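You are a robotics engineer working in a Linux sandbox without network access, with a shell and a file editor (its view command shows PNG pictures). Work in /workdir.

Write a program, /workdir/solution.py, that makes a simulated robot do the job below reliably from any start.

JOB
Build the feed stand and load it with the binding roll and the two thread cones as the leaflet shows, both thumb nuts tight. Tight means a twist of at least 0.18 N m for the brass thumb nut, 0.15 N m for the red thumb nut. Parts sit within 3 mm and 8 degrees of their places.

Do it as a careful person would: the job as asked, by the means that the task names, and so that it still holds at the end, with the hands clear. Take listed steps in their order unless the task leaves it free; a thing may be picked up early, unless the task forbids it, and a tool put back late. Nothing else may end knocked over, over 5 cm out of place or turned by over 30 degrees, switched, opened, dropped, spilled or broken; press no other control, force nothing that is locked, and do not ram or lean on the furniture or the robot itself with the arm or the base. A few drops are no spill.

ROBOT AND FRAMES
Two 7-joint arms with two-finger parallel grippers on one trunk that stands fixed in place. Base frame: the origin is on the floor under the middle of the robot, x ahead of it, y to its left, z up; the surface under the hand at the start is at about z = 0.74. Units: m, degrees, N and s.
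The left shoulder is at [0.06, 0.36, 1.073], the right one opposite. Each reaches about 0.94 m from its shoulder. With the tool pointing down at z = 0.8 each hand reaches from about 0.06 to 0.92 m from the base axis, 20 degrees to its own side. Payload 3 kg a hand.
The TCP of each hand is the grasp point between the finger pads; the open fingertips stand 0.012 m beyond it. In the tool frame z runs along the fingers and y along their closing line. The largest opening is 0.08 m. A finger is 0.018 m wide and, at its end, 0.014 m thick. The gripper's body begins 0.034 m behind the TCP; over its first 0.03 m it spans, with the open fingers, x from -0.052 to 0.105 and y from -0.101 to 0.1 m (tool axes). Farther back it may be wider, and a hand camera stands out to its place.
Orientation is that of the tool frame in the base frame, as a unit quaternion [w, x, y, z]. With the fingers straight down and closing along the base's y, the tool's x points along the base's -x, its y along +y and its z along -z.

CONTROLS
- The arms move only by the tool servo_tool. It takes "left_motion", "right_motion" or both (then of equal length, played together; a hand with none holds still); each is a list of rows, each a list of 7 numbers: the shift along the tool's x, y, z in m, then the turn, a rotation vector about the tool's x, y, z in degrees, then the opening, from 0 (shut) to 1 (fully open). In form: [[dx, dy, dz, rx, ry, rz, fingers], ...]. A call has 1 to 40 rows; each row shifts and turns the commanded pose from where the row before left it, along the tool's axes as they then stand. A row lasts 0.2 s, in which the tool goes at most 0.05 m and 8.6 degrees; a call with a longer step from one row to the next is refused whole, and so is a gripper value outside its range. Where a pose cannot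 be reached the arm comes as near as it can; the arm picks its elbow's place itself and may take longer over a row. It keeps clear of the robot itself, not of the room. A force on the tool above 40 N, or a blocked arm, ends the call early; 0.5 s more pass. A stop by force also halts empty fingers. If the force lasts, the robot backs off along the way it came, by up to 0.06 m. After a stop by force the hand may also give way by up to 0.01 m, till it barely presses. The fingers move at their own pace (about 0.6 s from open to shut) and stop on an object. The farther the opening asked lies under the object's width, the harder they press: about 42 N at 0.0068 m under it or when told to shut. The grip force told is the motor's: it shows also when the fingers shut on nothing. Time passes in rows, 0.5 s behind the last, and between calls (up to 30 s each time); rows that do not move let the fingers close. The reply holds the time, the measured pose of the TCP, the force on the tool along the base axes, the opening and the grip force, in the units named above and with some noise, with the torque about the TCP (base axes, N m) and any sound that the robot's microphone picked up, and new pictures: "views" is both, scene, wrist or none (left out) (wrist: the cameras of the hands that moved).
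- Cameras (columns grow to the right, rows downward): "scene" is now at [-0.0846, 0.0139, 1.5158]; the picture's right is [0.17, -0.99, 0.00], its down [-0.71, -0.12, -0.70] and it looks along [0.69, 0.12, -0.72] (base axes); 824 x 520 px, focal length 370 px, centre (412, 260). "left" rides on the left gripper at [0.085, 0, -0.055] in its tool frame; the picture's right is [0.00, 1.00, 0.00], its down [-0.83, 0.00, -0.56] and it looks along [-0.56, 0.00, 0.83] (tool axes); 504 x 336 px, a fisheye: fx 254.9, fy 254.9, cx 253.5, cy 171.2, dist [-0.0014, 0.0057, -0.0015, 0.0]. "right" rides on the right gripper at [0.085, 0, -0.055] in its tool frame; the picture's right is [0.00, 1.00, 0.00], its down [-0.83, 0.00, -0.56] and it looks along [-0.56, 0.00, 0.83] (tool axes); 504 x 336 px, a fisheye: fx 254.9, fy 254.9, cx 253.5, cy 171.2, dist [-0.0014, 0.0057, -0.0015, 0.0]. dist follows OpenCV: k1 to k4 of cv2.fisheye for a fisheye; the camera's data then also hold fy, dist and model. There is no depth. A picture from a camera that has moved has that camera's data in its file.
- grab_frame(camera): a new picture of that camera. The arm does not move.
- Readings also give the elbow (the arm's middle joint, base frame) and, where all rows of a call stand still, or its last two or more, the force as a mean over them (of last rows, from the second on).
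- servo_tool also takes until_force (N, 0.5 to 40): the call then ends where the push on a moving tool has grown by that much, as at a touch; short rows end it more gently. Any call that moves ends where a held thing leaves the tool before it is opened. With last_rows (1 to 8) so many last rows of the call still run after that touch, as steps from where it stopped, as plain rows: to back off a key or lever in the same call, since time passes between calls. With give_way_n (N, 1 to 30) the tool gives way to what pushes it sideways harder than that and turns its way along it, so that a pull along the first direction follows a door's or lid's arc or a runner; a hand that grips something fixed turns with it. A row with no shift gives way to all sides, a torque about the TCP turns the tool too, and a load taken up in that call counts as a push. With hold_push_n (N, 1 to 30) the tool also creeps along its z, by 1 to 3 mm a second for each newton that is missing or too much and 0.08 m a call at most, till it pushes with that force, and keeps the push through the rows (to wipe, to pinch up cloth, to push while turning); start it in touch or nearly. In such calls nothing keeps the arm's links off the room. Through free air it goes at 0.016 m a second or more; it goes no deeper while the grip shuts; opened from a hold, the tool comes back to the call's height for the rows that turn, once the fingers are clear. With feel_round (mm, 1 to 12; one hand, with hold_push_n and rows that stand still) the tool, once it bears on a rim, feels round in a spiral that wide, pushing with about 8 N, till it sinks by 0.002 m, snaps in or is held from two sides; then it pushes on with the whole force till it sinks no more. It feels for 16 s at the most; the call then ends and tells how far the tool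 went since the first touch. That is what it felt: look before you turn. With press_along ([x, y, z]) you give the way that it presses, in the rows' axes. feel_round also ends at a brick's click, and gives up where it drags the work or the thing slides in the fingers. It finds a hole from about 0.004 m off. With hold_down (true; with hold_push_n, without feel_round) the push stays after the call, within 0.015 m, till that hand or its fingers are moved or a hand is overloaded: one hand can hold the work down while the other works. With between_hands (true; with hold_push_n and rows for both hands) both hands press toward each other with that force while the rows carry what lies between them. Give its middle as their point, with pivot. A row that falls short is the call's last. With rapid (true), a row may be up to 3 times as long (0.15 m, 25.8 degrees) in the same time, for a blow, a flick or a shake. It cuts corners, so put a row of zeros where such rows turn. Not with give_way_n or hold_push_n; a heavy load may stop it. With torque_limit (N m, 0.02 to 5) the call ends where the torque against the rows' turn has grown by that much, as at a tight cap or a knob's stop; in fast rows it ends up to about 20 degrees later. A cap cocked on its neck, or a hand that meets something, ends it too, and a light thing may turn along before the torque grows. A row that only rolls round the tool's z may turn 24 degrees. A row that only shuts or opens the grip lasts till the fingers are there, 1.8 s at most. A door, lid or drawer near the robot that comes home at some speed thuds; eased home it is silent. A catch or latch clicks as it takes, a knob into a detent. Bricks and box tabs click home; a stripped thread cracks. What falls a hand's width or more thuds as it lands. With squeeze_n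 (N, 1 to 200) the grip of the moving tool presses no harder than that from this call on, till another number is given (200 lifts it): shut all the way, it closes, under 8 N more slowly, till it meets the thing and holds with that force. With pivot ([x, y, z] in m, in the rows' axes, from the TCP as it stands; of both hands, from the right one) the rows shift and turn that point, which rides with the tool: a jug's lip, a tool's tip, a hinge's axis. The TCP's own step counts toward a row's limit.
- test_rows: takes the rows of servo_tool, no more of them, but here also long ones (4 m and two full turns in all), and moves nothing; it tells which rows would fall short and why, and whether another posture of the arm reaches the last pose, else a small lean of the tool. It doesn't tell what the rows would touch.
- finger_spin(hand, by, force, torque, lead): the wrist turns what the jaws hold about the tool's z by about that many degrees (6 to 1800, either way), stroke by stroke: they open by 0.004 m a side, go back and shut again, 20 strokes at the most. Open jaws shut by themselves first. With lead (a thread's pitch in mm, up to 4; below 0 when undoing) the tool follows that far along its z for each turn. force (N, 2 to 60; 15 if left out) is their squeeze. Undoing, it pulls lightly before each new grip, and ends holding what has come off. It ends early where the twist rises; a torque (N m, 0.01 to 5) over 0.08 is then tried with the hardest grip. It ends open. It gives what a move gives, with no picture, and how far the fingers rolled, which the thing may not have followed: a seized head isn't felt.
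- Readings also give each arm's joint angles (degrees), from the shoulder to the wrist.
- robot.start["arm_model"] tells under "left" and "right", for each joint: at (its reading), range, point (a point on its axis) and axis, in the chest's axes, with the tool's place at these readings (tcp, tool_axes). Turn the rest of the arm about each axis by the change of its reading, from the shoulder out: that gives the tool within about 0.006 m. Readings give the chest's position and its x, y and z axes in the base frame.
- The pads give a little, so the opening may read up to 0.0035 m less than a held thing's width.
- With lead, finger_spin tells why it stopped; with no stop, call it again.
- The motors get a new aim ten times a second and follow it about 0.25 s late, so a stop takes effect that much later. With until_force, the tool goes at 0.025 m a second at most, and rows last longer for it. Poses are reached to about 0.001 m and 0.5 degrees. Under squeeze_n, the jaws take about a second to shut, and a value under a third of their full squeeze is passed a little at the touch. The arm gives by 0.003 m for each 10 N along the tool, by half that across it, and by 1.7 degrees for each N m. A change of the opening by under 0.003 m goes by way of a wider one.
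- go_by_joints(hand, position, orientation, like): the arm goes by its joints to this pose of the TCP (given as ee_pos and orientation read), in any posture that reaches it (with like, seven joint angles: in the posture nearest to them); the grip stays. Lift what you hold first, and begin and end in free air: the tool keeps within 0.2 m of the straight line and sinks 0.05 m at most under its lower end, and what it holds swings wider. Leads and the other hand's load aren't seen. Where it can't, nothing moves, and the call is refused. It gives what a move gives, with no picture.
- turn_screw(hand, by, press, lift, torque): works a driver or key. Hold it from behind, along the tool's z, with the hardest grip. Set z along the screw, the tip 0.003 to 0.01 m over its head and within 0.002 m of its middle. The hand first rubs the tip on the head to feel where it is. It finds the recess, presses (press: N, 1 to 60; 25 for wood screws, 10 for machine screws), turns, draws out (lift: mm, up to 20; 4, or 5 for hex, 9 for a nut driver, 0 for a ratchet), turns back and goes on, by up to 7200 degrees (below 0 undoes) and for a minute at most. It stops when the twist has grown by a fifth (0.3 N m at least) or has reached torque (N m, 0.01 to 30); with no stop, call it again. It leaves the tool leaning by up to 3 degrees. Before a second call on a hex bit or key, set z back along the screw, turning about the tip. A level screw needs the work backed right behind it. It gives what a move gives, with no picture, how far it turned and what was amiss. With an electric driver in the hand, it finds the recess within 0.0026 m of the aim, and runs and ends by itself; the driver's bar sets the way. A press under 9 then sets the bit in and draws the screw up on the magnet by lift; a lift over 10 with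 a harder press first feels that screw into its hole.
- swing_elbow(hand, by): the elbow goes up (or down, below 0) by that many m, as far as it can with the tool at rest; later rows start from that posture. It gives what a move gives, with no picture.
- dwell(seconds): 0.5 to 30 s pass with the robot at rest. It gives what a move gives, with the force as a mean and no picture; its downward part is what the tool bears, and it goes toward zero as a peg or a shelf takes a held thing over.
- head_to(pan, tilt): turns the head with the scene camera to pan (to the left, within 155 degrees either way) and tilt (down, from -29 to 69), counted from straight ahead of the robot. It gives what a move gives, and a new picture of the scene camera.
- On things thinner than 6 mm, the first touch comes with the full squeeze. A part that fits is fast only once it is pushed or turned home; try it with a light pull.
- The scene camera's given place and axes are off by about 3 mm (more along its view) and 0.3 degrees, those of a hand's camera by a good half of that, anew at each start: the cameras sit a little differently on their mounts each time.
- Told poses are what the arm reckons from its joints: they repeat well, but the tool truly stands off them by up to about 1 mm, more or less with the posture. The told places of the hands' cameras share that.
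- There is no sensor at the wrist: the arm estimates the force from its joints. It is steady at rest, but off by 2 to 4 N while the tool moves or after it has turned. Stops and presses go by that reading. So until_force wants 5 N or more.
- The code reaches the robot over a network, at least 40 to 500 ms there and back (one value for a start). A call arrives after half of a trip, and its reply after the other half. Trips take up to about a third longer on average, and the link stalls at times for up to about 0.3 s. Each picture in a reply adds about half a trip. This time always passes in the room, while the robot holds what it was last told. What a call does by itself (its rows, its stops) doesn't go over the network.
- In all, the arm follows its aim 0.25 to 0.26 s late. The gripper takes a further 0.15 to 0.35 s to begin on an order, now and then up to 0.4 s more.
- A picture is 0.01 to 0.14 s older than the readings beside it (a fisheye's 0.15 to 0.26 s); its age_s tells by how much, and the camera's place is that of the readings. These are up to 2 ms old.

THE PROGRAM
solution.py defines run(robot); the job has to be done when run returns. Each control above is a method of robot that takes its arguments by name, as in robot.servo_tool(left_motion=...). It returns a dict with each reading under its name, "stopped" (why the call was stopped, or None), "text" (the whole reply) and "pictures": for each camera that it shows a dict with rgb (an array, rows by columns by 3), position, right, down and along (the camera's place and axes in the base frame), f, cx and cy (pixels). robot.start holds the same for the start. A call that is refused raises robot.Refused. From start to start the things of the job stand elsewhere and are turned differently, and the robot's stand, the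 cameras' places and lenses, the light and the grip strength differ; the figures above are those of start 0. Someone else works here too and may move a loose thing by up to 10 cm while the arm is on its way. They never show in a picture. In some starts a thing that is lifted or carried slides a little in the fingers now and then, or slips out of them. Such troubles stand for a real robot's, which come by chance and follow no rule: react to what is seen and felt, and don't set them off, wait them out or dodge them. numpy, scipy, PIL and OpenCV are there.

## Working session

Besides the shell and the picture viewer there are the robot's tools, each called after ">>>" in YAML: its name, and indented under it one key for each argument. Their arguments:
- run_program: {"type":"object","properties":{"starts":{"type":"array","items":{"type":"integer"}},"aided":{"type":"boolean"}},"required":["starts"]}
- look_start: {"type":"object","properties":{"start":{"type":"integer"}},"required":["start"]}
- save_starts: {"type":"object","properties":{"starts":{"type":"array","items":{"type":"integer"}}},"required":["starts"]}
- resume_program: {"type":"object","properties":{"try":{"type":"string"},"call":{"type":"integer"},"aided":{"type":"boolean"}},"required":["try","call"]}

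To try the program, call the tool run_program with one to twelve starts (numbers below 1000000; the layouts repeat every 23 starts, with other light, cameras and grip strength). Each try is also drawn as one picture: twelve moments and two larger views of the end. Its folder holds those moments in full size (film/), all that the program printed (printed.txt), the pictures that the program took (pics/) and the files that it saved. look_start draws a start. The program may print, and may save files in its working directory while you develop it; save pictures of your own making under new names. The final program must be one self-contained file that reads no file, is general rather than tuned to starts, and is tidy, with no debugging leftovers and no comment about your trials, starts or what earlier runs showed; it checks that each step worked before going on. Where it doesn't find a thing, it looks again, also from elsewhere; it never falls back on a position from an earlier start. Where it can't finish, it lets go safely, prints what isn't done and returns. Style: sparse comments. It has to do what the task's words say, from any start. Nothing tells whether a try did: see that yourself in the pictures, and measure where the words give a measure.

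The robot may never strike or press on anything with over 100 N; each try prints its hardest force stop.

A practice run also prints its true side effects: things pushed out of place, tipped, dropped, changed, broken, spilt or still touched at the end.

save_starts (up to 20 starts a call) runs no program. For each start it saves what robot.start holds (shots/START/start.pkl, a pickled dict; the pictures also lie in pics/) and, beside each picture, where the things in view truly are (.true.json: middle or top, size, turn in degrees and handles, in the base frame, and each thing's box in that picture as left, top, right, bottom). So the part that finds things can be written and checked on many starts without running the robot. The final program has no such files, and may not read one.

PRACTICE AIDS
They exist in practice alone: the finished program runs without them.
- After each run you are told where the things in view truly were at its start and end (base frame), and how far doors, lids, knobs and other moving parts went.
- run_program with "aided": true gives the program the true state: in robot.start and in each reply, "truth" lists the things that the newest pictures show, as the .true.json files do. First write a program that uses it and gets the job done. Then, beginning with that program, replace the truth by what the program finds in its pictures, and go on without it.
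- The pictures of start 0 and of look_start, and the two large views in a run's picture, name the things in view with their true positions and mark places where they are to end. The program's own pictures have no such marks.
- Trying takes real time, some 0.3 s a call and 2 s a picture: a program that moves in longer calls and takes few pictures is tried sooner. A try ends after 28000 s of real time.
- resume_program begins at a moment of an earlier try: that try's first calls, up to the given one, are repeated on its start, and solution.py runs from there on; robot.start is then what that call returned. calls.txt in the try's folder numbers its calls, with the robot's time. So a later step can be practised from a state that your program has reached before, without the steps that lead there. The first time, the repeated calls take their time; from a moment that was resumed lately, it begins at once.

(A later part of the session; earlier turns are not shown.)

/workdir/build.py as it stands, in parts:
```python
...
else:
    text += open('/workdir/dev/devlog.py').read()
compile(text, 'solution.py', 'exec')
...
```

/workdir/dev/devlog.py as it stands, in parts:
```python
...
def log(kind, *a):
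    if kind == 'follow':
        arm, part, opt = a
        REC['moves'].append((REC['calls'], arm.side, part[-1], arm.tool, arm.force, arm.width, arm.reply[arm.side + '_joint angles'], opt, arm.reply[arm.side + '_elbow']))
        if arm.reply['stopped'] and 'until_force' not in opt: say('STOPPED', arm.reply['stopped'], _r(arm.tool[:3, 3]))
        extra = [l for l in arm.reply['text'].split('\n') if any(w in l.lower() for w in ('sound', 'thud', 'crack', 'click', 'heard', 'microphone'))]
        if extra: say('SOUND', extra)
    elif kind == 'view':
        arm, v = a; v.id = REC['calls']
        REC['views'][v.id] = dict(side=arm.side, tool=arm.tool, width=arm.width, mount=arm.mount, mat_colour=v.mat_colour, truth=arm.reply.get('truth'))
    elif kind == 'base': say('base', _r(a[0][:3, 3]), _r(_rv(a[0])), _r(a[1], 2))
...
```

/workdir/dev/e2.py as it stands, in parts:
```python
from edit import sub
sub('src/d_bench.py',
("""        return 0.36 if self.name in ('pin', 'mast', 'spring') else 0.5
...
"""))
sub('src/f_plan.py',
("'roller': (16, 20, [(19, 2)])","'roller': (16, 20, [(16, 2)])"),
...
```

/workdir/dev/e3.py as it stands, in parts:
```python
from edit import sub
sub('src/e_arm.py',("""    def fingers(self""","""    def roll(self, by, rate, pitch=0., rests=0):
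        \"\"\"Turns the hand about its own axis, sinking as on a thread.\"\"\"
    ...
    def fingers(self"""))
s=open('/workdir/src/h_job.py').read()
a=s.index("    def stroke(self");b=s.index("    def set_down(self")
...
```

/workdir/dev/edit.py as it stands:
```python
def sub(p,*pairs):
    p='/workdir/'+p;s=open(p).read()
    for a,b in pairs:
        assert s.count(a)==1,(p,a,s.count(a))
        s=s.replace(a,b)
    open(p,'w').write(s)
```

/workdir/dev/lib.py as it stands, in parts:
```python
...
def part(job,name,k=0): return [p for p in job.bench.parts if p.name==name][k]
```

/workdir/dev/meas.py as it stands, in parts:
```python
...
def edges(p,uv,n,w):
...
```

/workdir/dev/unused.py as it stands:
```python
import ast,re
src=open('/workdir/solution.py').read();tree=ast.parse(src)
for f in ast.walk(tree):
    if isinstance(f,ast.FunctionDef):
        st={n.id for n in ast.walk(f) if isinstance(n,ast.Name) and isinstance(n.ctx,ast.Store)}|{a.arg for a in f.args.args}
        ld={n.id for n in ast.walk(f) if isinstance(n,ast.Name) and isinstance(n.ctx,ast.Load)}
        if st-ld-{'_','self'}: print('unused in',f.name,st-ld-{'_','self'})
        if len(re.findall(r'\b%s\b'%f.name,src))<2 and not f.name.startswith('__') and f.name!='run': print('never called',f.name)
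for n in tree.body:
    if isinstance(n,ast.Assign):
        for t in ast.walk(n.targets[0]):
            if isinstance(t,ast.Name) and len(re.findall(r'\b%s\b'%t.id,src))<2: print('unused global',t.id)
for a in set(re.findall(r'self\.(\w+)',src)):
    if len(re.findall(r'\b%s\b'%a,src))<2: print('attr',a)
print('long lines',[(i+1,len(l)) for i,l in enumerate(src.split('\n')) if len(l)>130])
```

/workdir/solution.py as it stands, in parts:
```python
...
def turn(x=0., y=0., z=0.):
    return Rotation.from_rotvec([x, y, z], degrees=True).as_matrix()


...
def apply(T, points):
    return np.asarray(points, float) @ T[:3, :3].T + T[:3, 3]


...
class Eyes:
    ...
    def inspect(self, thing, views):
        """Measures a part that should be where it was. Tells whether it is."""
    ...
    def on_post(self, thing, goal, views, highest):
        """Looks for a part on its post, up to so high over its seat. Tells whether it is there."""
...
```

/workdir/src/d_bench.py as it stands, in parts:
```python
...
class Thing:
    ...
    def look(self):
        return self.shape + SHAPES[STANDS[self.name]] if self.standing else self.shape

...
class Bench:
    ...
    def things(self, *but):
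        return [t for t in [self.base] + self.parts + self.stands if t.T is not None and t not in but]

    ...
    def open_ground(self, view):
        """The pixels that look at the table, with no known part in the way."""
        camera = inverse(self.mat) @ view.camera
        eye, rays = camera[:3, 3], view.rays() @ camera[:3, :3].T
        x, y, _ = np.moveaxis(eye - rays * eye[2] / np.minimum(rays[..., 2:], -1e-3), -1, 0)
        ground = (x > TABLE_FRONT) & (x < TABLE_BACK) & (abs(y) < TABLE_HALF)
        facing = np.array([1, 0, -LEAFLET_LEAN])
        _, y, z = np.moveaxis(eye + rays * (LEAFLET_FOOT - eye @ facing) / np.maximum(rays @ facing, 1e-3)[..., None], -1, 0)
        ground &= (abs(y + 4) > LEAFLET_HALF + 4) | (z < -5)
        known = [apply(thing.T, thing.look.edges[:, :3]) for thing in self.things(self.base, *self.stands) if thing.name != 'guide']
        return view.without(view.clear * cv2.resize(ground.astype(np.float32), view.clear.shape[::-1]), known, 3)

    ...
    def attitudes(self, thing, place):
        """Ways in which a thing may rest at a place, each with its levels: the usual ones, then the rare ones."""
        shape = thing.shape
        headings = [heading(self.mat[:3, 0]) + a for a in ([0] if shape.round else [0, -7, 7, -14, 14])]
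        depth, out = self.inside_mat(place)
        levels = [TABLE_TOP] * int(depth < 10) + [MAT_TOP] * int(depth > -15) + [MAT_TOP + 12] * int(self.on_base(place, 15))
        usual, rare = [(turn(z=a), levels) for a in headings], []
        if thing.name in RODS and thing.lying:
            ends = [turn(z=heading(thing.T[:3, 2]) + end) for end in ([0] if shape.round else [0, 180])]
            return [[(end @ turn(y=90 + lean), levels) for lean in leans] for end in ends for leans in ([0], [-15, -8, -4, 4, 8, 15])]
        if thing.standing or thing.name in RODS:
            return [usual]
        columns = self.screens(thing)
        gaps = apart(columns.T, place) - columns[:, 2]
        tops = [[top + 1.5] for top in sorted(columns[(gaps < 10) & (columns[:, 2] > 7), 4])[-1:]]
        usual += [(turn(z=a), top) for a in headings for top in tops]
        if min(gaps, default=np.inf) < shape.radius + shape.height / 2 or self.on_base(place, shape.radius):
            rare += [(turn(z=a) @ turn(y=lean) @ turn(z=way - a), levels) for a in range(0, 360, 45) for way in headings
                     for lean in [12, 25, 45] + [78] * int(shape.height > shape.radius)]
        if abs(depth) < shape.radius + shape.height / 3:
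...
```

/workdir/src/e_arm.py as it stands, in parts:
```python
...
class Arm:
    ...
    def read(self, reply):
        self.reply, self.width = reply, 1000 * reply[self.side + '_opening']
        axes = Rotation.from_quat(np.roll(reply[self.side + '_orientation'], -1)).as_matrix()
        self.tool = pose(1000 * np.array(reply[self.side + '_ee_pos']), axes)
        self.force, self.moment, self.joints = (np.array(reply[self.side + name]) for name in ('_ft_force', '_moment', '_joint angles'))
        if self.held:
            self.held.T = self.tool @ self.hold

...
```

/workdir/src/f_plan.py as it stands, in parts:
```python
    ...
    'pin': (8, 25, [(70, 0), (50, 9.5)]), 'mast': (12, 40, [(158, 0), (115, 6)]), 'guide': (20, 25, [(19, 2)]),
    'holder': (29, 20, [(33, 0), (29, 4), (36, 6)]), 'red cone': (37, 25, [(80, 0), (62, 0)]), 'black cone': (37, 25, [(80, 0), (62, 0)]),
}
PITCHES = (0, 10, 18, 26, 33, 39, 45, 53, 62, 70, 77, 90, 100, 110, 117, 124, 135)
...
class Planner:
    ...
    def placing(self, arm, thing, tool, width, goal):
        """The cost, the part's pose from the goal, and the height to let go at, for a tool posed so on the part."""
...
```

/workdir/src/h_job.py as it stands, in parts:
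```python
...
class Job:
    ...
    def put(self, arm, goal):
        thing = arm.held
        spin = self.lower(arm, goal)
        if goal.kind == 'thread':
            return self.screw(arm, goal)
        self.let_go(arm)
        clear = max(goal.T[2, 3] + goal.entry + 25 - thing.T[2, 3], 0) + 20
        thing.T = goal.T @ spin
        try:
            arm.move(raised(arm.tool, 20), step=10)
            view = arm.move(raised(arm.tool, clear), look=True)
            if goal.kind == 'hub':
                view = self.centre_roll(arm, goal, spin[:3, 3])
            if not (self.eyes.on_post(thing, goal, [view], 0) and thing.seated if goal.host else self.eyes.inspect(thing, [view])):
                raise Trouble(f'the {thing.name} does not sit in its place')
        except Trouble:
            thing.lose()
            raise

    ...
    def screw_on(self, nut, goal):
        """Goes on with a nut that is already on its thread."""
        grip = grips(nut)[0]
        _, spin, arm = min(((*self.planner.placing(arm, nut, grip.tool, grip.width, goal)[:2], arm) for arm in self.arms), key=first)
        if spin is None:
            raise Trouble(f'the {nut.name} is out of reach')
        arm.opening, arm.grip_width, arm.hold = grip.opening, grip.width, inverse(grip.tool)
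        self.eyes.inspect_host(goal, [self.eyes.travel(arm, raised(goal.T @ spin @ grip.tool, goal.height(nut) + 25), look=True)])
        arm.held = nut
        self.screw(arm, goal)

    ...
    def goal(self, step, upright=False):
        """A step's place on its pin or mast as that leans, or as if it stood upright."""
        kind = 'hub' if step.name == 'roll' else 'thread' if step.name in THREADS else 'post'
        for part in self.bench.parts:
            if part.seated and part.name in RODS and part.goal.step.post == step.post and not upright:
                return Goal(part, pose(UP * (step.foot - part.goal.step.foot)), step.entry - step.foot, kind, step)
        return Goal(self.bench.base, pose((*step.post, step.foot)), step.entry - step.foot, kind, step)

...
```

```bash
cd /workdir; python - <<'EOF'
import sys; sys.path.insert(0,'/workdir/dev')
from edit import sub
sub('src/d_bench.py',("""        known = [apply(thing.T, thing.look.edges[:, :3]) for thing in self.things(self.base, *self.stands) if thing.name != 'guide']
""","""        known = [apply(part.T, part.look.edges[:, :3]) for part in self.things(self.base, *self.stands) if part.name != 'guide']
"""),
("""            return [[(end @ turn(y=90 + lean), levels) for lean in leans] for end in ends for leans in ([0], [-15, -8, -4, 4, 8, 15])]
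""","""            return [[(end @ turn(y=90 + lean), levels) for lean in leans]
                    for end in ends for leans in ([0], [-15, -8, -4, 4, 8, 15])]
"""))
sub('src/e_arm.py',("""        self.force, self.moment, self.joints = (np.array(reply[self.side + name]) for name in ('_ft_force', '_moment', '_joint angles'))
""","""        self.moment, self.joints = reply[self.side + '_moment'], reply[self.side + '_joint angles']
"""),
("""        self.reply, self.width = reply,""","""        log('read', self, reply)
        self.reply, self.width = reply,"""))
sub('src/f_plan.py',("""(36, 6)]), 'red cone'""","""(36, 6)]),
    'red cone'"""))
sub('src/h_job.py',("""            if not (self.eyes.on_post(thing, goal, [view], 0) and thing.seated if goal.host else self.eyes.inspect(thing, [view])):
""","""            seen = self.eyes.on_post(thing, goal, [view], 0) if goal.host else self.eyes.inspect(thing, [view])
            if not seen or (goal.host and not thing.seated):
"""),
("""        _, spin, arm = min(((*self.planner.placing(arm, nut, grip.tool, grip.width, goal)[:2], arm) for arm in self.arms), key=first)
""","""        ways = [(*self.planner.placing(arm, nut, grip.tool, grip.width, goal), arm) for arm in self.arms]
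        _, spin, _, arm = min(ways, key=first)
"""))
sub('dev/devlog.py',("""    if kind == 'follow':
""","""    if kind == 'read': a[0].force = np.array(a[1][a[0].side + '_ft_force'])
    elif kind == 'follow':
"""))
EOF
grep -n "\.force" src/*.py | head; python build.py final; python dev/unused.py | head; cp solution.py /tmp/solution_035.py; cp -r src /tmp/src_035
```

```text
1891 lines
long lines []
```

>>> run_program:
  starts: [69,72,73,76,79,81,82,84,86,87,90,91]

```text
start 69: the program ran to its end; ended at 1219 s after 530 calls; force stops 0; side effects: none; picture: runs/035_start69/film.png
truly, at the start (base frame, m): red felt washer middle [0.72, 0.292, 0.763], turned -90.0 degrees; white reel flange middle [0.78, 0.45, 0.759], turned 119.0 degrees; small binding roll middle [0.82, 0.298, 0.764], turned -90.0 degrees; yellow reel flange middle [0.615, 0.489, 0.76], turned 170.0 degrees; brake spring middle [0.653, 0.322, 0.769], turned -90.0 degrees; green guide roller middle [0.593, 0.295, 0.776], turned -90.0 degrees; spool pin middle [0.593, -0.155, 0.794], turned -90.0 degrees; spool plate middle [0.835, -0.168, 0.765], turned -90.0 degrees; orange foam pad middle [0.747, -0.168, 0.765], turned -90.0 degrees; cone holder middle [0.838, -0.41, 0.755], turned -167.0 degrees; small black thread cone middle [0.921, -0.357, 0.785], turned -27.0 degrees; spool pin middle [0.593, -0.207, 0.794], turned -90.0 degrees; spool plate middle [0.835, -0.256, 0.765], turned -90.0 degrees; orange foam pad middle [0.747, -0.256, 0.765], turned -90.0 degrees; cone holder middle [0.819, -0.099, 0.772], turned 46.0 degrees; small red thread cone middle [0.665, -0.316, 0.797], turned 133.0 degrees
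truly, at the end (base frame, m): white reel flange middle [0.694, 0.16, 0.775], turned -24.0 degrees; small binding roll middle [0.694, 0.16, 0.783], turned 156.0 degrees; yellow reel flange middle [0.694, 0.161, 0.804], turned 112.0 degrees; brake spring middle [0.694, 0.161, 0.821], turned 129.0 degrees; green guide roller middle [0.639, 0.09, 0.779], turned -159.0 degrees; spool plate middle [0.677, -0.059, 0.786], turned -50.0 degrees; orange foam pad middle [0.676, 0.039, 0.789], turned 0.0 degrees; small black thread cone middle [0.677, 0.039, 0.838], turned 73.0 degrees; spool plate middle [0.677, 0.039, 0.786], turned -80.0 degrees; orange foam pad middle [0.677, -0.06, 0.789], turned 1.0 degrees; small red thread cone middle [0.675, -0.061, 0.838], turned 132.0 degrees; square mast middle [0.741, -0.01, 0.854], turned -92.0 degrees; thread guide arm middle [0.71, -0.009, 0.925], turned -92.0 degrees; brass thumb nut middle [0.694, 0.16, 0.836], turned -58.0 degrees; red thumb nut middle [0.741, -0.01, 0.944], turned -85.0 degrees; door lever middle [0.389, 0.616, 1.021], turned to -0.0 degrees (shut 0.0, open 40.0)
truly, parts that move: door lever turns from 0 (shut) to 40 (open) degrees: -0 at the start, -0 to -0 on the way, -0 at the end
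Trying again: the roll slipped out of the fingers.
The feed stand is built and loaded, and both thumb nuts are tight.

start 72: the program ran to its end; ended at 1229 s after 516 calls; force stops 0; side effects: none; picture: runs/035_start72/film.png
truly, at the start (base frame, m): red felt washer middle [0.72, 0.342, 0.763], turned -90.0 degrees; white reel flange middle [0.837, 0.508, 0.759], turned 53.0 degrees; small binding roll middle [0.82, 0.348, 0.764], turned -90.0 degrees; yellow reel flange middle [0.657, 0.512, 0.76], turned 2.0 degrees; brake spring middle [0.653, 0.372, 0.769], turned -90.0 degrees; green guide roller middle [0.593, 0.345, 0.776], turned -90.0 degrees; spool pin middle [0.593, -0.105, 0.794], turned -90.0 degrees; spool plate middle [0.835, -0.118, 0.765], turned -90.0 degrees; orange foam pad middle [0.747, -0.118, 0.765], turned -90.0 degrees; cone holder middle [0.908, -0.141, 0.76], turned 142.0 degrees; small black thread cone middle [0.837, -0.357, 0.785], turned -101.0 degrees; spool pin middle [0.593, -0.157, 0.794], turned -90.0 degrees; spool plate middle [0.835, -0.206, 0.765], turned -90.0 degrees; orange foam pad middle [0.747, -0.206, 0.765], turned -90.0 degrees; cone holder middle [0.688, -0.311, 0.772], turned 178.0 degrees; small red thread cone middle [0.76, -0.288, 0.797], turned -90.0 degrees
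truly, at the end (base frame, m): white reel flange middle [0.695, 0.21, 0.775], turned -57.0 degrees; small binding roll middle [0.694, 0.21, 0.783], turned 70.0 degrees; yellow reel flange middle [0.695, 0.21, 0.804], turned 3.0 degrees; brake spring middle [0.694, 0.21, 0.821], turned 179.0 degrees; green guide roller middle [0.639, 0.14, 0.779], turned 110.0 degrees; spool plate middle [0.677, 0.088, 0.786], turned -129.0 degrees; orange foam pad middle [0.677, 0.088, 0.789], turned -1.0 degrees; cone holder middle [0.677, -0.009, 0.813], turned -109.0 degrees; small black thread cone middle [0.677, 0.088, 0.838], turned -30.0 degrees; spool pin middle [0.677, -0.01, 0.806], turned -90.0 degrees; spool plate middle [0.677, -0.009, 0.786], turned 40.0 degrees; orange foam pad middle [0.677, -0.009, 0.789], turned 140.0 degrees; small red thread cone middle [0.677, -0.01, 0.838], turned -90.0 degrees; square mast middle [0.741, 0.039, 0.854], turned -92.0 degrees; thread guide arm middle [0.71, 0.041, 0.925], turned -93.0 degrees; brass thumb nut middle [0.694, 0.21, 0.836], turned -132.0 degrees
The feed stand is built and loaded, and both thumb nuts are tight.

start 73: the program ran to its end; ended at 1376 s after 491 calls; force stops 0; side effects: none; picture: runs/035_start73/film.png
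truly, at the start (base frame, m): red felt washer middle [0.72, 0.342, 0.763], turned -90.0 degrees; white reel flange middle [0.8, 0.472, 0.759], turned -90.0 degrees; small binding roll middle [0.82, 0.348, 0.764], turned -90.0 degrees; yellow reel flange middle [0.63, 0.522, 0.76], turned 142.0 degrees; brake spring middle [0.653, 0.372, 0.769], turned -90.0 degrees; green guide roller middle [0.593, 0.345, 0.776], turned -90.0 degrees; spool pin middle [0.593, -0.105, 0.794], turned -90.0 degrees; spool plate middle [0.835, -0.118, 0.765], turned -90.0 degrees; orange foam pad middle [0.747, -0.118, 0.765], turned -90.0 degrees; cone holder middle [0.928, -0.145, 0.76], turned 105.0 degrees; small black thread cone middle [0.661, -0.359, 0.785], turned 105.0 degrees; spool pin middle [0.593, -0.157, 0.794], turned -90.0 degrees; spool plate middle [0.835, -0.206, 0.765], turned -90.0 degrees; orange foam pad middle [0.747, -0.206, 0.765], turned -90.0 degrees; cone holder middle [0.563, -0.209, 0.772], turned 61.0 degrees; small red thread cone middle [0.761, -0.359, 0.785], turned 80.0 degrees
truly, at the end (base frame, m): white reel flange middle [0.694, 0.21, 0.775], turned 169.0 degrees; small binding roll middle [0.693, 0.21, 0.783], turned 150.0 degrees; yellow reel flange middle [0.694, 0.21, 0.804], turned 143.0 degrees; brake spring middle [0.694, 0.211, 0.821], turned 138.0 degrees; green guide roller middle [0.639, 0.14, 0.779], turned -80.0 degrees; spool plate middle [0.677, -0.01, 0.786], turned 49.0 degrees; orange foam pad middle [0.677, 0.088, 0.789], turned 0.0 degrees; cone holder middle [0.676, -0.01, 0.813], turned 25.0 degrees; small black thread cone middle [0.678, 0.087, 0.838], turned -75.0 degrees; spool pin middle [0.677, -0.01, 0.806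], turned -91.0 degrees; spool plate middle [0.677, 0.088, 0.786], turned -101.0 degrees; orange foam pad middle [0.677, -0.01, 0.789], turned 0.0 degrees; small red thread cone middle [0.677, -0.011, 0.838], turned 80.0 degrees; square mast middle [0.741, 0.039, 0.854], turned -93.0 degrees; thread guide arm middle [0.71, 0.041, 0.925], turned -93.0 degrees; brass thumb nut middle [0.694, 0.21, 0.836], turned 107.0 degrees
The feed stand is built and loaded, and both thumb nuts are tight.

start 76: the program ran to its end; ended at 1267 s after 513 calls; force stops 0; side effects: none; picture: runs/035_start76/film.png
truly, at the start (base frame, m): red felt washer middle [0.72, 0.292, 0.763], turned -90.0 degrees; white reel flange middle [0.805, 0.449, 0.759], turned 67.0 degrees; small binding roll middle [0.82, 0.298, 0.764], turned -90.0 degrees; yellow reel flange middle [0.593, 0.453, 0.76], turned 45.0 degrees; brake spring middle [0.653, 0.322, 0.769], turned -90.0 degrees; green guide roller middle [0.593, 0.295, 0.776], turned -90.0 degrees; spool pin middle [0.593, -0.155, 0.794], turned -90.0 degrees; spool plate middle [0.835, -0.168, 0.765], turned -90.0 degrees; orange foam pad middle [0.747, -0.168, 0.765], turned -90.0 degrees; cone holder middle [0.933, -0.265, 0.76], turned -166.0 degrees; small black thread cone middle [0.912, -0.2, 0.785], turned 96.0 degrees; spool pin middle [0.593, -0.207, 0.794], turned -90.0 degrees; spool plate middle [0.835, -0.256, 0.765], turned -90.0 degrees; orange foam pad middle [0.747, -0.256, 0.765], turned -90.0 degrees; cone holder middle [0.776, -0.334, 0.772], turned -138.0 degrees; small red thread cone middle [0.697, -0.421, 0.785], turned -52.0 degrees
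truly, at the end (base frame, m): white reel flange middle [0.694, 0.16, 0.775], turned -23.0 degrees; small binding roll middle [0.693, 0.161, 0.783], turned 131.0 degrees; yellow reel flange middle [0.694, 0.16, 0.804], turned 46.0 degrees; brake spring middle [0.694, 0.161, 0.821], turned -177.0 degrees; green guide roller middle [0.638, 0.09, 0.779], turned -160.0 degrees; spool plate middle [0.677, -0.06, 0.786], turned -10.0 degrees; orange foam pad middle [0.676, 0.038, 0.789], turned 0.0 degrees; small black thread cone middle [0.675, 0.037, 0.838], turned -74.0 degrees; spool plate middle [0.676, 0.038, 0.786], turned -80.0 degrees; orange foam pad middle [0.677, -0.06, 0.789], turned -50.0 degrees; small red thread cone middle [0.676, -0.06, 0.838], turned -50.0 degrees; square mast middle [0.74, -0.01, 0.854], turned -92.0 degrees; thread guide arm middle [0.71, -0.009, 0.925], turned -93.0 degrees; brass thumb nut middle [0.693, 0.161, 0.836], turned -96.0 degrees; red thumb nut middle [0.74, -0.01, 0.944], turned -8.0 degrees; door lever middle [0.389, 0.616, 1.021], turned to -0.0 degrees (shut 0.0, open 40.0)
truly, parts that move: door lever turns from 0 (shut) to 40 (open) degrees: -0 at the start, -0 to -0 on the way, -0 at the end
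The feed stand is built and loaded, and both thumb nuts are tight.

start 79: the program ran to its end; ended at 1294 s after 499 calls; force stops 0; side effects: none; picture: runs/035_start79/film.png
truly, at the start (base frame, m): red felt washer middle [0.72, 0.242, 0.763], turned -90.0 degrees; white reel flange middle [0.832, 0.461, 0.758], turned -153.0 degrees; small binding roll middle [0.82, 0.248, 0.764], turned -90.0 degrees; yellow reel flange middle [0.609, 0.391, 0.76], turned 144.0 degrees; brake spring middle [0.653, 0.272, 0.769], turned -90.0 degrees; green guide roller middle [0.593, 0.245, 0.776], turned -90.0 degrees; spool pin middle [0.593, -0.205, 0.794], turned -90.0 degrees; spool plate middle [0.835, -0.218, 0.765], turned -90.0 degrees; orange foam pad middle [0.747, -0.218, 0.765], turned -90.0 degrees; cone holder middle [0.755, -0.451, 0.76], turned -60.0 degrees; small black thread cone middle [0.674, -0.425, 0.797], turned -39.0 degrees; spool pin middle [0.593, -0.257, 0.794], turned -90.0 degrees; spool plate middle [0.835, -0.306, 0.765], turned -90.0 degrees; orange foam pad middle [0.747, -0.306, 0.765], turned -90.0 degrees; cone holder middle [0.583, -0.426, 0.772], turned -140.0 degrees; small red thread cone middle [0.942, -0.354, 0.785], turned -13.0 degrees
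truly, at the end (base frame, m): white reel flange middle [0.694, 0.11, 0.775], turned 14.0 degrees; small binding roll middle [0.695, 0.109, 0.783], turned -150.0 degrees; yellow reel flange middle [0.694, 0.11, 0.804], turned 146.0 degrees; brake spring middle [0.695, 0.11, 0.821], turned -133.0 degrees; green guide roller middle [0.639, 0.04, 0.779], turned 110.0 degrees; spool plate middle [0.677, -0.11, 0.786], turned 0.0 degrees; orange foam pad middle [0.676, -0.012, 0.789], turned 0.0 degrees; small black thread cone middle [0.676, -0.013, 0.838], turned -39.0 degrees; spool plate middle [0.677, -0.012, 0.786], turned 75.0 degrees; orange foam pad middle [0.677, -0.11, 0.789], turned -9.0 degrees; small red thread cone middle [0.677, -0.109, 0.838], turned 137.0 degrees; square mast middle [0.741, -0.06, 0.854], turned -93.0 degrees; thread guide arm middle [0.71, -0.059, 0.925], turned -93.0 degrees; brass thumb nut middle [0.694, 0.11, 0.836], turned 32.0 degrees; red thumb nut middle [0.741, -0.06, 0.944], turned 62.0 degrees; door lever middle [0.389, 0.566, 1.021], turned to -0.0 degrees (shut 0.0, open 40.0)
truly, parts that move: door lever turns from 0 (shut) to 40 (open) degrees: -0 at the start, -0 to -0 on the way, -0 at the end
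Trying again: the white flange slipped out of the fingers.
The feed stand is built and loaded, and both thumb nuts are tight.

start 81: the program ran to its end; ended at 1159 s after 518 calls; force stops 0; side effects: none; picture: runs/035_start81/film.png
truly, at the start (base frame, m): red felt washer middle [0.72, 0.292, 0.763], turned -90.0 degrees; white reel flange middle [0.876, 0.431, 0.759], turned -178.0 degrees; small binding roll middle [0.82, 0.298, 0.764], turned -90.0 degrees; yellow reel flange middle [0.605, 0.484, 0.76], turned -35.0 degrees; brake spring middle [0.653, 0.322, 0.769], turned -90.0 degrees; green guide roller middle [0.593, 0.295, 0.776], turned -90.0 degrees; spool pin middle [0.593, -0.155, 0.794], turned -90.0 degrees; spool plate middle [0.835, -0.168, 0.765], turned -90.0 degrees; orange foam pad middle [0.747, -0.168, 0.765], turned -90.0 degrees; cone holder middle [0.555, -0.049, 0.772], turned 39.0 degrees; small black thread cone middle [0.606, -0.351, 0.797], turned -65.0 degrees; spool pin middle [0.593, -0.207, 0.794], turned -90.0 degrees; spool plate middle [0.835, -0.256, 0.765], turned -90.0 degrees; orange foam pad middle [0.747, -0.256, 0.765], turned -90.0 degrees; cone holder middle [0.938, -0.362, 0.76], turned -137.0 degrees; small red thread cone middle [0.751, -0.411, 0.785], turned 125.0 degrees
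truly, at the end (base frame, m): white reel flange middle [0.693, 0.161, 0.775], turned 62.0 degrees; small binding roll middle [0.692, 0.16, 0.783], turned -128.0 degrees; yellow reel flange middle [0.693, 0.161, 0.804], turned -94.0 degrees; brake spring middle [0.693, 0.161, 0.821], turned 161.0 degrees; green guide roller middle [0.638, 0.09, 0.779], turned -70.0 degrees; spool plate middle [0.677, -0.059, 0.786], turned 1.0 degrees; orange foam pad middle [0.675, 0.039, 0.789], turned 0.0 degrees; small black thread cone middle [0.674, 0.038, 0.838], turned -55.0 degrees; spool plate middle [0.676, 0.039, 0.786], turned 10.0 degrees; orange foam pad middle [0.677, -0.059, 0.789], turned -48.0 degrees; small red thread cone middle [0.677, -0.061, 0.838], turned 125.0 degrees; square mast middle [0.74, -0.01, 0.854], turned -92.0 degrees; thread guide arm middle [0.71, -0.009, 0.925], turned -92.0 degrees; brass thumb nut middle [0.693, 0.161, 0.836], turned 59.0 degrees; red thumb nut middle [0.74, -0.01, 0.944], turned 5.0 degrees; door lever middle [0.389, 0.616, 1.021], turned to -0.0 degrees (shut 0.0, open 40.0)
truly, parts that move: door lever turns from 0 (shut) to 40 (open) degrees: -0 at the start, -0 to -0 on the way, -0 at the end
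The feed stand is built and loaded, and both thumb nuts are tight.

start 82: the program ran to its end; ended at 1161 s after 515 calls; force stops 0; side effects: none; picture: runs/035_start82/film.png
truly, at the start (base frame, m): red felt washer middle [0.72, 0.292, 0.763], turned -90.0 degrees; white reel flange middle [0.785, 0.475, 0.759], turned -88.0 degrees; small binding roll middle [0.82, 0.298, 0.764], turned -90.0 degrees; yellow reel flange middle [0.609, 0.506, 0.759], turned 55.0 degrees; brake spring middle [0.653, 0.322, 0.769], turned -90.0 degrees; green guide roller middle [0.593, 0.295, 0.776], turned -90.0 degrees; spool pin middle [0.593, -0.155, 0.794], turned -90.0 degrees; spool plate middle [0.835, -0.168, 0.765], turned -90.0 degrees; orange foam pad middle [0.747, -0.168, 0.765], turned -90.0 degrees; cone holder middle [0.904, -0.202, 0.765], turned 9.0 degrees; small black thread cone middle [0.609, -0.363, 0.797], turned 115.0 degrees; spool pin middle [0.593, -0.207, 0.794], turned -90.0 degrees; spool plate middle [0.835, -0.256, 0.765], turned -90.0 degrees; orange foam pad middle [0.747, -0.256, 0.765], turned -90.0 degrees; cone holder middle [0.819, -0.418, 0.76], turned 62.0 degrees; small red thread cone middle [0.793, -0.334, 0.797], turned 10.0 degrees
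truly, at the end (base frame, m): white reel flange middle [0.694, 0.16, 0.775], turned -138.0 degrees; small binding roll middle [0.693, 0.159, 0.783], turned 120.0 degrees; yellow reel flange middle [0.694, 0.16, 0.804], turned 116.0 degrees; brake spring middle [0.695, 0.16, 0.821], turned -90.0 degrees; green guide roller middle [0.639, 0.09, 0.779], turned -160.0 degrees; spool plate middle [0.677, -0.06, 0.786], turned -34.0 degrees; orange foam pad middle [0.677, 0.038, 0.789], turned 0.0 degrees; small black thread cone middle [0.675, 0.038, 0.838], turned 95.0 degrees; spool plate middle [0.677, 0.038, 0.786], turned 50.0 degrees; orange foam pad middle [0.677, -0.06, 0.789], turned -20.0 degrees; small red thread cone middle [0.675, -0.06, 0.838], turned 51.0 degrees; square mast middle [0.741, -0.011, 0.854], turned -92.0 degrees; thread guide arm middle [0.71, -0.009, 0.925], turned -92.0 degrees; brass thumb nut middle [0.694, 0.16, 0.836], turned -114.0 degrees; red thumb nut middle [0.741, -0.011, 0.944], turned 144.0 degrees; door lever middle [0.389, 0.616, 1.021], turned to -0.0 degrees (shut 0.0, open 40.0)
truly, parts that move: door lever turns from 0 (shut) to 40 (open) degrees: -0 at the start, -0 to -0 on the way, -0 at the end
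The feed stand is built and loaded, and both thumb nuts are tight.

start 84: the program ran to its end; ended at 1396 s after 525 calls; force stops 0; side effects: none; picture: runs/035_start84/film.png
truly, at the start (base frame, m): red felt washer middle [0.72, 0.292, 0.763], turned -90.0 degrees; white reel flange middle [0.786, 0.465, 0.759], turned 1.0 degrees; small binding roll middle [0.82, 0.298, 0.764], turned -90.0 degrees; yellow reel flange middle [0.635, 0.447, 0.76], turned 77.0 degrees; brake spring middle [0.653, 0.322, 0.769], turned -90.0 degrees; green guide roller middle [0.593, 0.295, 0.776], turned -90.0 degrees; spool pin middle [0.593, -0.155, 0.794], turned -90.0 degrees; spool plate middle [0.835, -0.168, 0.765], turned -90.0 degrees; orange foam pad middle [0.747, -0.168, 0.765], turned -90.0 degrees; cone holder middle [0.585, -0.023, 0.772], turned 85.0 degrees; small black thread cone middle [0.568, -0.372, 0.797], turned -145.0 degrees; spool pin middle [0.593, -0.207, 0.794], turned -90.0 degrees; spool plate middle [0.835, -0.256, 0.765], turned -90.0 degrees; orange foam pad middle [0.747, -0.256, 0.765], turned -90.0 degrees; cone holder middle [0.92, -0.386, 0.755], turned -96.0 degrees; small red thread cone middle [0.667, -0.191, 0.797], turned 35.0 degrees
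truly, at the end (base frame, m): white reel flange middle [0.693, 0.16, 0.775], turned 30.0 degrees; small binding roll middle [0.693, 0.16, 0.783], turned 118.0 degrees; yellow reel flange middle [0.694, 0.16, 0.804], turned 78.0 degrees; brake spring middle [0.694, 0.16, 0.821], turned -158.0 degrees; green guide roller middle [0.638, 0.09, 0.779], turned 89.0 degrees; spool plate middle [0.677, -0.06, 0.786], turned 51.0 degrees; orange foam pad middle [0.676, 0.038, 0.789], turned -59.0 degrees; small black thread cone middle [0.676, 0.037, 0.838], turned -135.0 degrees; spool plate middle [0.677, 0.038, 0.786], turned -70.0 degrees; orange foam pad middle [0.676, -0.06, 0.789], turned 21.0 degrees; small red thread cone middle [0.677, -0.061, 0.838], turned 35.0 degrees; square mast middle [0.74, -0.011, 0.854], turned -92.0 degrees; thread guide arm middle [0.71, -0.009, 0.925], turned -92.0 degrees; brass thumb nut middle [0.694, 0.16, 0.836], turned -116.0 degrees; red thumb nut middle [0.74, -0.011, 0.944], turned -134.0 degrees; door lever middle [0.389, 0.616, 1.021], turned to -0.0 degrees (shut 0.0, open 40.0)
truly, parts that move: door lever turns from 0 (shut) to 40 (open) degrees: -0 at the start, -0 to -0 on the way, -0 at the end
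The feed stand is built and loaded, and both thumb nuts are tight.

start 86: the program ran to its end; ended at 1241 s after 515 calls; force stops 1, the hardest at 40 N; side effects: none; picture: runs/035_start86/film.png
truly, at the start (base frame, m): red felt washer middle [0.72, 0.292, 0.763], turned -90.0 degrees; white reel flange middle [0.836, 0.506, 0.758], turned 150.0 degrees; small binding roll middle [0.82, 0.298, 0.764], turned -90.0 degrees; yellow reel flange middle [0.653, 0.422, 0.76], turned -90.0 degrees; brake spring middle [0.653, 0.322, 0.769], turned -90.0 degrees; green guide roller middle [0.593, 0.295, 0.776], turned -90.0 degrees; spool pin middle [0.593, -0.155, 0.794], turned -90.0 degrees; spool plate middle [0.835, -0.168, 0.765], turned -90.0 degrees; orange foam pad middle [0.747, -0.168, 0.765], turned -90.0 degrees; cone holder middle [0.677, -0.266, 0.772], turned -7.0 degrees; small black thread cone middle [0.922, -0.301, 0.785], turned 53.0 degrees; spool pin middle [0.593, -0.207, 0.794], turned -90.0 degrees; spool plate middle [0.835, -0.256, 0.765], turned -90.0 degrees; orange foam pad middle [0.747, -0.256, 0.765], turned -90.0 degrees; cone holder middle [0.61, -0.352, 0.772], turned 7.0 degrees; small red thread cone middle [0.781, -0.424, 0.785], turned 131.0 degrees
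truly, at the end (base frame, m): white reel flange middle [0.694, 0.16, 0.775], turned -83.0 degrees; small binding roll middle [0.694, 0.16, 0.783], turned 150.0 degrees; yellow reel flange middle [0.694, 0.16, 0.804], turned -90.0 degrees; brake spring middle [0.695, 0.16, 0.821], turned -152.0 degrees; green guide roller middle [0.639, 0.09, 0.779], turned 100.0 degrees; spool plate middle [0.677, -0.06, 0.786], turned -10.0 degrees; orange foam pad middle [0.677, 0.037, 0.789], turned 0.0 degrees; small black thread cone middle [0.677, 0.037, 0.838], turned 152.0 degrees; spool plate middle [0.677, 0.037, 0.786], turned 20.0 degrees; orange foam pad middle [0.677, -0.06, 0.789], turned -18.0 degrees; small red thread cone middle [0.677, -0.061, 0.838], turned 132.0 degrees; square mast middle [0.741, -0.011, 0.854], turned -2.0 degrees; thread guide arm middle [0.71, -0.01, 0.925], turned -93.0 degrees; brass thumb nut middle [0.695, 0.16, 0.836], turned -80.0 degrees; red thumb nut middle [0.741, -0.011, 0.944], turned 30.0 degrees; door lever middle [0.389, 0.616, 1.021], turned to -0.0 degrees (shut 0.0, open 40.0)
truly, parts that move: door lever turns from 0 (shut) to 40 (open) degrees: -0 at the start, -0 to -0 on the way, -0 at the end
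Trying again: the black cone slipped out of the fingers.
The feed stand is built and loaded, and both thumb nuts are tight.

start 87: the program ran to its end; ended at 4469 s after 1011 calls; force stops 0; side effects: none; picture: runs/035_start87/film.png
truly, at the start (base frame, m): red felt washer middle [0.72, 0.292, 0.763], turned -90.0 degrees; white reel flange middle [0.862, 0.45, 0.759], turned -174.0 degrees; small binding roll middle [0.82, 0.298, 0.764], turned -90.0 degrees; yellow reel flange middle [0.597, 0.475, 0.76], turned -125.0 degrees; brake spring middle [0.653, 0.322, 0.769], turned -90.0 degrees; green guide roller middle [0.593, 0.295, 0.776], turned -90.0 degrees; spool pin middle [0.593, -0.155, 0.794], turned -90.0 degrees; spool plate middle [0.835, -0.168, 0.765], turned -90.0 degrees; orange foam pad middle [0.747, -0.168, 0.765], turned -90.0 degrees; cone holder middle [0.854, -0.087, 0.772], turned 62.0 degrees; small black thread cone middle [0.826, -0.419, 0.785], turned 95.0 degrees; spool pin middle [0.593, -0.207, 0.794], turned -90.0 degrees; spool plate middle [0.835, -0.256, 0.765], turned -90.0 degrees; orange foam pad middle [0.747, -0.256, 0.765], turned -90.0 degrees; cone holder middle [0.923, -0.354, 0.755], turned -99.0 degrees; small red thread cone middle [0.681, -0.378, 0.797], turned 174.0 degrees
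truly, at the end (base frame, m): white reel flange middle [0.695, 0.16, 0.775], turned 15.0 degrees; small binding roll middle [0.695, 0.16, 0.783], turned -165.0 degrees; yellow reel flange middle [0.694, 0.16, 0.804], turned -175.0 degrees; brake spring middle [0.695, 0.16, 0.821], turned -90.0 degrees; green guide roller middle [0.639, 0.09, 0.779], turned -160.0 degrees; spool pin middle [0.677, 0.038, 0.806], turned -101.0 degrees; spool plate middle [0.644, 0.439, 0.756], turned -180.0 degrees; orange foam pad middle [0.805, 0.319, 0.759], turned 81.0 degrees; cone holder middle [0.584, 0.37, 0.772], turned -157.0 degrees; small black thread cone middle [0.675, -0.201, 0.797], turned 75.0 degrees; spool pin middle [0.677, -0.06, 0.806], turned -93.0 degrees; spool plate middle [0.805, 0.32, 0.756], turned 101.0 degrees; orange foam pad middle [0.644, 0.439, 0.759], turned -160.0 degrees; cone holder middle [0.714, 0.37, 0.772], turned 75.0 degrees; small red thread cone middle [0.804, 0.31, 0.808], turned 174.0 degrees; square mast middle [0.575, 0.15, 0.758], turned 136.0 degrees
Trying again: the right arm fell short.
Trying again: the plate does not sit in its place.
Trying again: the pad is not to be found.
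Trying again: there is no way to take the plate.
Trying again: there is no way to take the plate.
Trying again: there is no way to take the plate.
Trying again: there is no way to take the plate.
Trying again: there is no way to take the plate.
Trying again: there is no way to take the plate.
Trying again: there is no way to take the plate.
Trying again: there is no way to take the plate.
Trying again: there is no way to take the plate.
Trying again: the pad is not to be found.
Trying again: there is no way to take the plate.
Trying again: there is no way to take the plate.
Stopped: the plate could not be fitted. Not fitted: plate, plate, pad, pad, holder, holder, black cone, red cone, mast, guide, red nut.

start 90: the program ran to its end; ended at 1294 s after 504 calls; force stops 0; side effects: none; picture: runs/035_start90/film.png
truly, at the start (base frame, m): red felt washer middle [0.72, 0.292, 0.763], turned -90.0 degrees; white reel flange middle [0.827, 0.491, 0.759], turned 108.0 degrees; small binding roll middle [0.82, 0.298, 0.764], turned -90.0 degrees; yellow reel flange middle [0.604, 0.439, 0.76], turned -1.0 degrees; brake spring middle [0.653, 0.322, 0.769], turned -90.0 degrees; green guide roller middle [0.593, 0.295, 0.776], turned -90.0 degrees; spool pin middle [0.593, -0.155, 0.794], turned -90.0 degrees; spool plate middle [0.835, -0.168, 0.765], turned -90.0 degrees; orange foam pad middle [0.747, -0.168, 0.765], turned -90.0 degrees; cone holder middle [0.927, -0.297, 0.76], turned 175.0 degrees; small black thread cone middle [0.577, -0.288, 0.797], turned -146.0 degrees; spool pin middle [0.593, -0.207, 0.794], turned -90.0 degrees; spool plate middle [0.835, -0.256, 0.765], turned -90.0 degrees; orange foam pad middle [0.747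, -0.256, 0.765], turned -90.0 degrees; cone holder middle [0.556, -0.046, 0.772], turned 9.0 degrees; small red thread cone middle [0.81, -0.406, 0.785], turned -111.0 degrees
truly, at the end (base frame, m): white reel flange middle [0.693, 0.16, 0.775], turned -83.0 degrees; small binding roll middle [0.693, 0.159, 0.783], turned 150.0 degrees; yellow reel flange middle [0.694, 0.16, 0.804], turned 0.0 degrees; brake spring middle [0.694, 0.161, 0.821], turned -109.0 degrees; green guide roller middle [0.638, 0.09, 0.779], turned -160.0 degrees; spool plate middle [0.677, -0.06, 0.786], turned -10.0 degrees; orange foam pad middle [0.676, 0.038, 0.789], turned 0.0 degrees; small black thread cone middle [0.677, 0.036, 0.838], turned -136.0 degrees; spool plate middle [0.676, 0.038, 0.786], turned 0.0 degrees; orange foam pad middle [0.676, -0.06, 0.789], turned 20.0 degrees; small red thread cone middle [0.676, -0.062, 0.838], turned -110.0 degrees; square mast middle [0.741, -0.01, 0.854], turned -90.0 degrees; thread guide arm middle [0.71, -0.01, 0.925], turned -90.0 degrees; brass thumb nut middle [0.693, 0.16, 0.836], turned -60.0 degrees; red thumb nut middle [0.741, -0.01, 0.944], turned 112.0 degrees; door lever middle [0.389, 0.616, 1.021], turned to -0.0 degrees (shut 0.0, open 40.0)
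truly, parts that move: door lever turns from 0 (shut) to 40 (open) degrees: -0 at the start, -0 to -0 on the way, -0 at the end
The feed stand is built and loaded, and both thumb nuts are tight.

start 91: the program ran to its end; ended at 1293 s after 508 calls; force stops 0; side effects: none; picture: runs/035_start91/film.png
truly, at the start (base frame, m): red felt washer middle [0.72, 0.292, 0.763], turned -90.0 degrees; white reel flange middle [0.873, 0.48, 0.759], turned 106.0 degrees; small binding roll middle [0.82, 0.298, 0.764], turned -90.0 degrees; yellow reel flange middle [0.631, 0.488, 0.76], turned 108.0 degrees; brake spring middle [0.653, 0.322, 0.769], turned -90.0 degrees; green guide roller middle [0.593, 0.295, 0.776], turned -90.0 degrees; spool pin middle [0.593, -0.155, 0.794], turned -90.0 degrees; spool plate middle [0.835, -0.168, 0.765], turned -90.0 degrees; orange foam pad middle [0.747, -0.168, 0.765], turned -90.0 degrees; cone holder middle [0.574, 0.055, 0.772], turned -172.0 degrees; small black thread cone middle [0.563, -0.306, 0.797], turned -19.0 degrees; spool pin middle [0.593, -0.207, 0.794], turned -90.0 degrees; spool plate middle [0.835, -0.256, 0.765], turned -90.0 degrees; orange foam pad middle [0.747, -0.256, 0.765], turned -90.0 degrees; cone holder middle [0.935, -0.345, 0.76], turned -108.0 degrees; small red thread cone middle [0.672, -0.406, 0.785], turned -54.0 degrees
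truly, at the end (base frame, m): white reel flange middle [0.694, 0.16, 0.775], turned -63.0 degrees; small binding roll middle [0.695, 0.16, 0.783], turned -161.0 degrees; yellow reel flange middle [0.695, 0.16, 0.804], turned 50.0 degrees; brake spring middle [0.694, 0.161, 0.821], turned -129.0 degrees; green guide roller middle [0.639, 0.09, 0.779], turned -170.0 degrees; spool plate middle [0.677, -0.06, 0.786], turned -10.0 degrees; orange foam pad middle [0.676, 0.038, 0.789], turned 0.0 degrees; small black thread cone middle [0.676, 0.037, 0.838], turned -9.0 degrees; spool pin middle [0.677, -0.06, 0.806], turned -89.0 degrees; spool plate middle [0.677, 0.039, 0.786], turned -150.0 degrees; orange foam pad middle [0.676, -0.06, 0.789], turned 9.0 degrees; cone holder middle [0.677, -0.061, 0.813], turned 62.0 degrees; small red thread cone middle [0.676, -0.061, 0.838], turned -53.0 degrees; square mast middle [0.741, -0.011, 0.854], turned -93.0 degrees; thread guide arm middle [0.71, -0.009, 0.925], turned -93.0 degrees; brass thumb nut middle [0.694, 0.16, 0.836], turned 63.0 degrees
Trying again: the mast slipped out of the fingers.
The feed stand is built and loaded, and both thumb nuts are tight.
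```

```bash
cd /workdir; sed -n 1,3p runs/035_start87/calls.txt | cut -c1-250; grep -n -i -E "short|force stop|blocked|40" runs/035_start87/calls.txt | grep -i -E "short|block" | cut -c1-260 | head; ls -la --time-style=full-iso runs/035_start*/printed.txt | awk '{print $7,$9}'; ls runs/035_start87/pics | wc -l
```

```text
1 1.8 s servo_tool
2 2.6 s go_by_joints
3 4.8 s servo_tool
01:08:23.440695627 runs/035_start69/printed.txt
01:09:00.275245039 runs/035_start72/printed.txt
01:11:46.607674881 runs/035_start73/printed.txt
01:09:32.160970666 runs/035_start76/printed.txt
01:10:10.279241895 runs/035_start79/printed.txt
01:08:26.191400553 runs/035_start81/printed.txt
01:08:33.511455704 runs/035_start82/printed.txt
01:12:13.170274425 runs/035_start84/printed.txt
01:09:59.148624453 runs/035_start86/printed.txt
02:15:33.251065719 runs/035_start87/printed.txt
01:11:17.575238873 runs/035_start90/printed.txt
01:10:54.000539179 runs/035_start91/printed.txt
926
```

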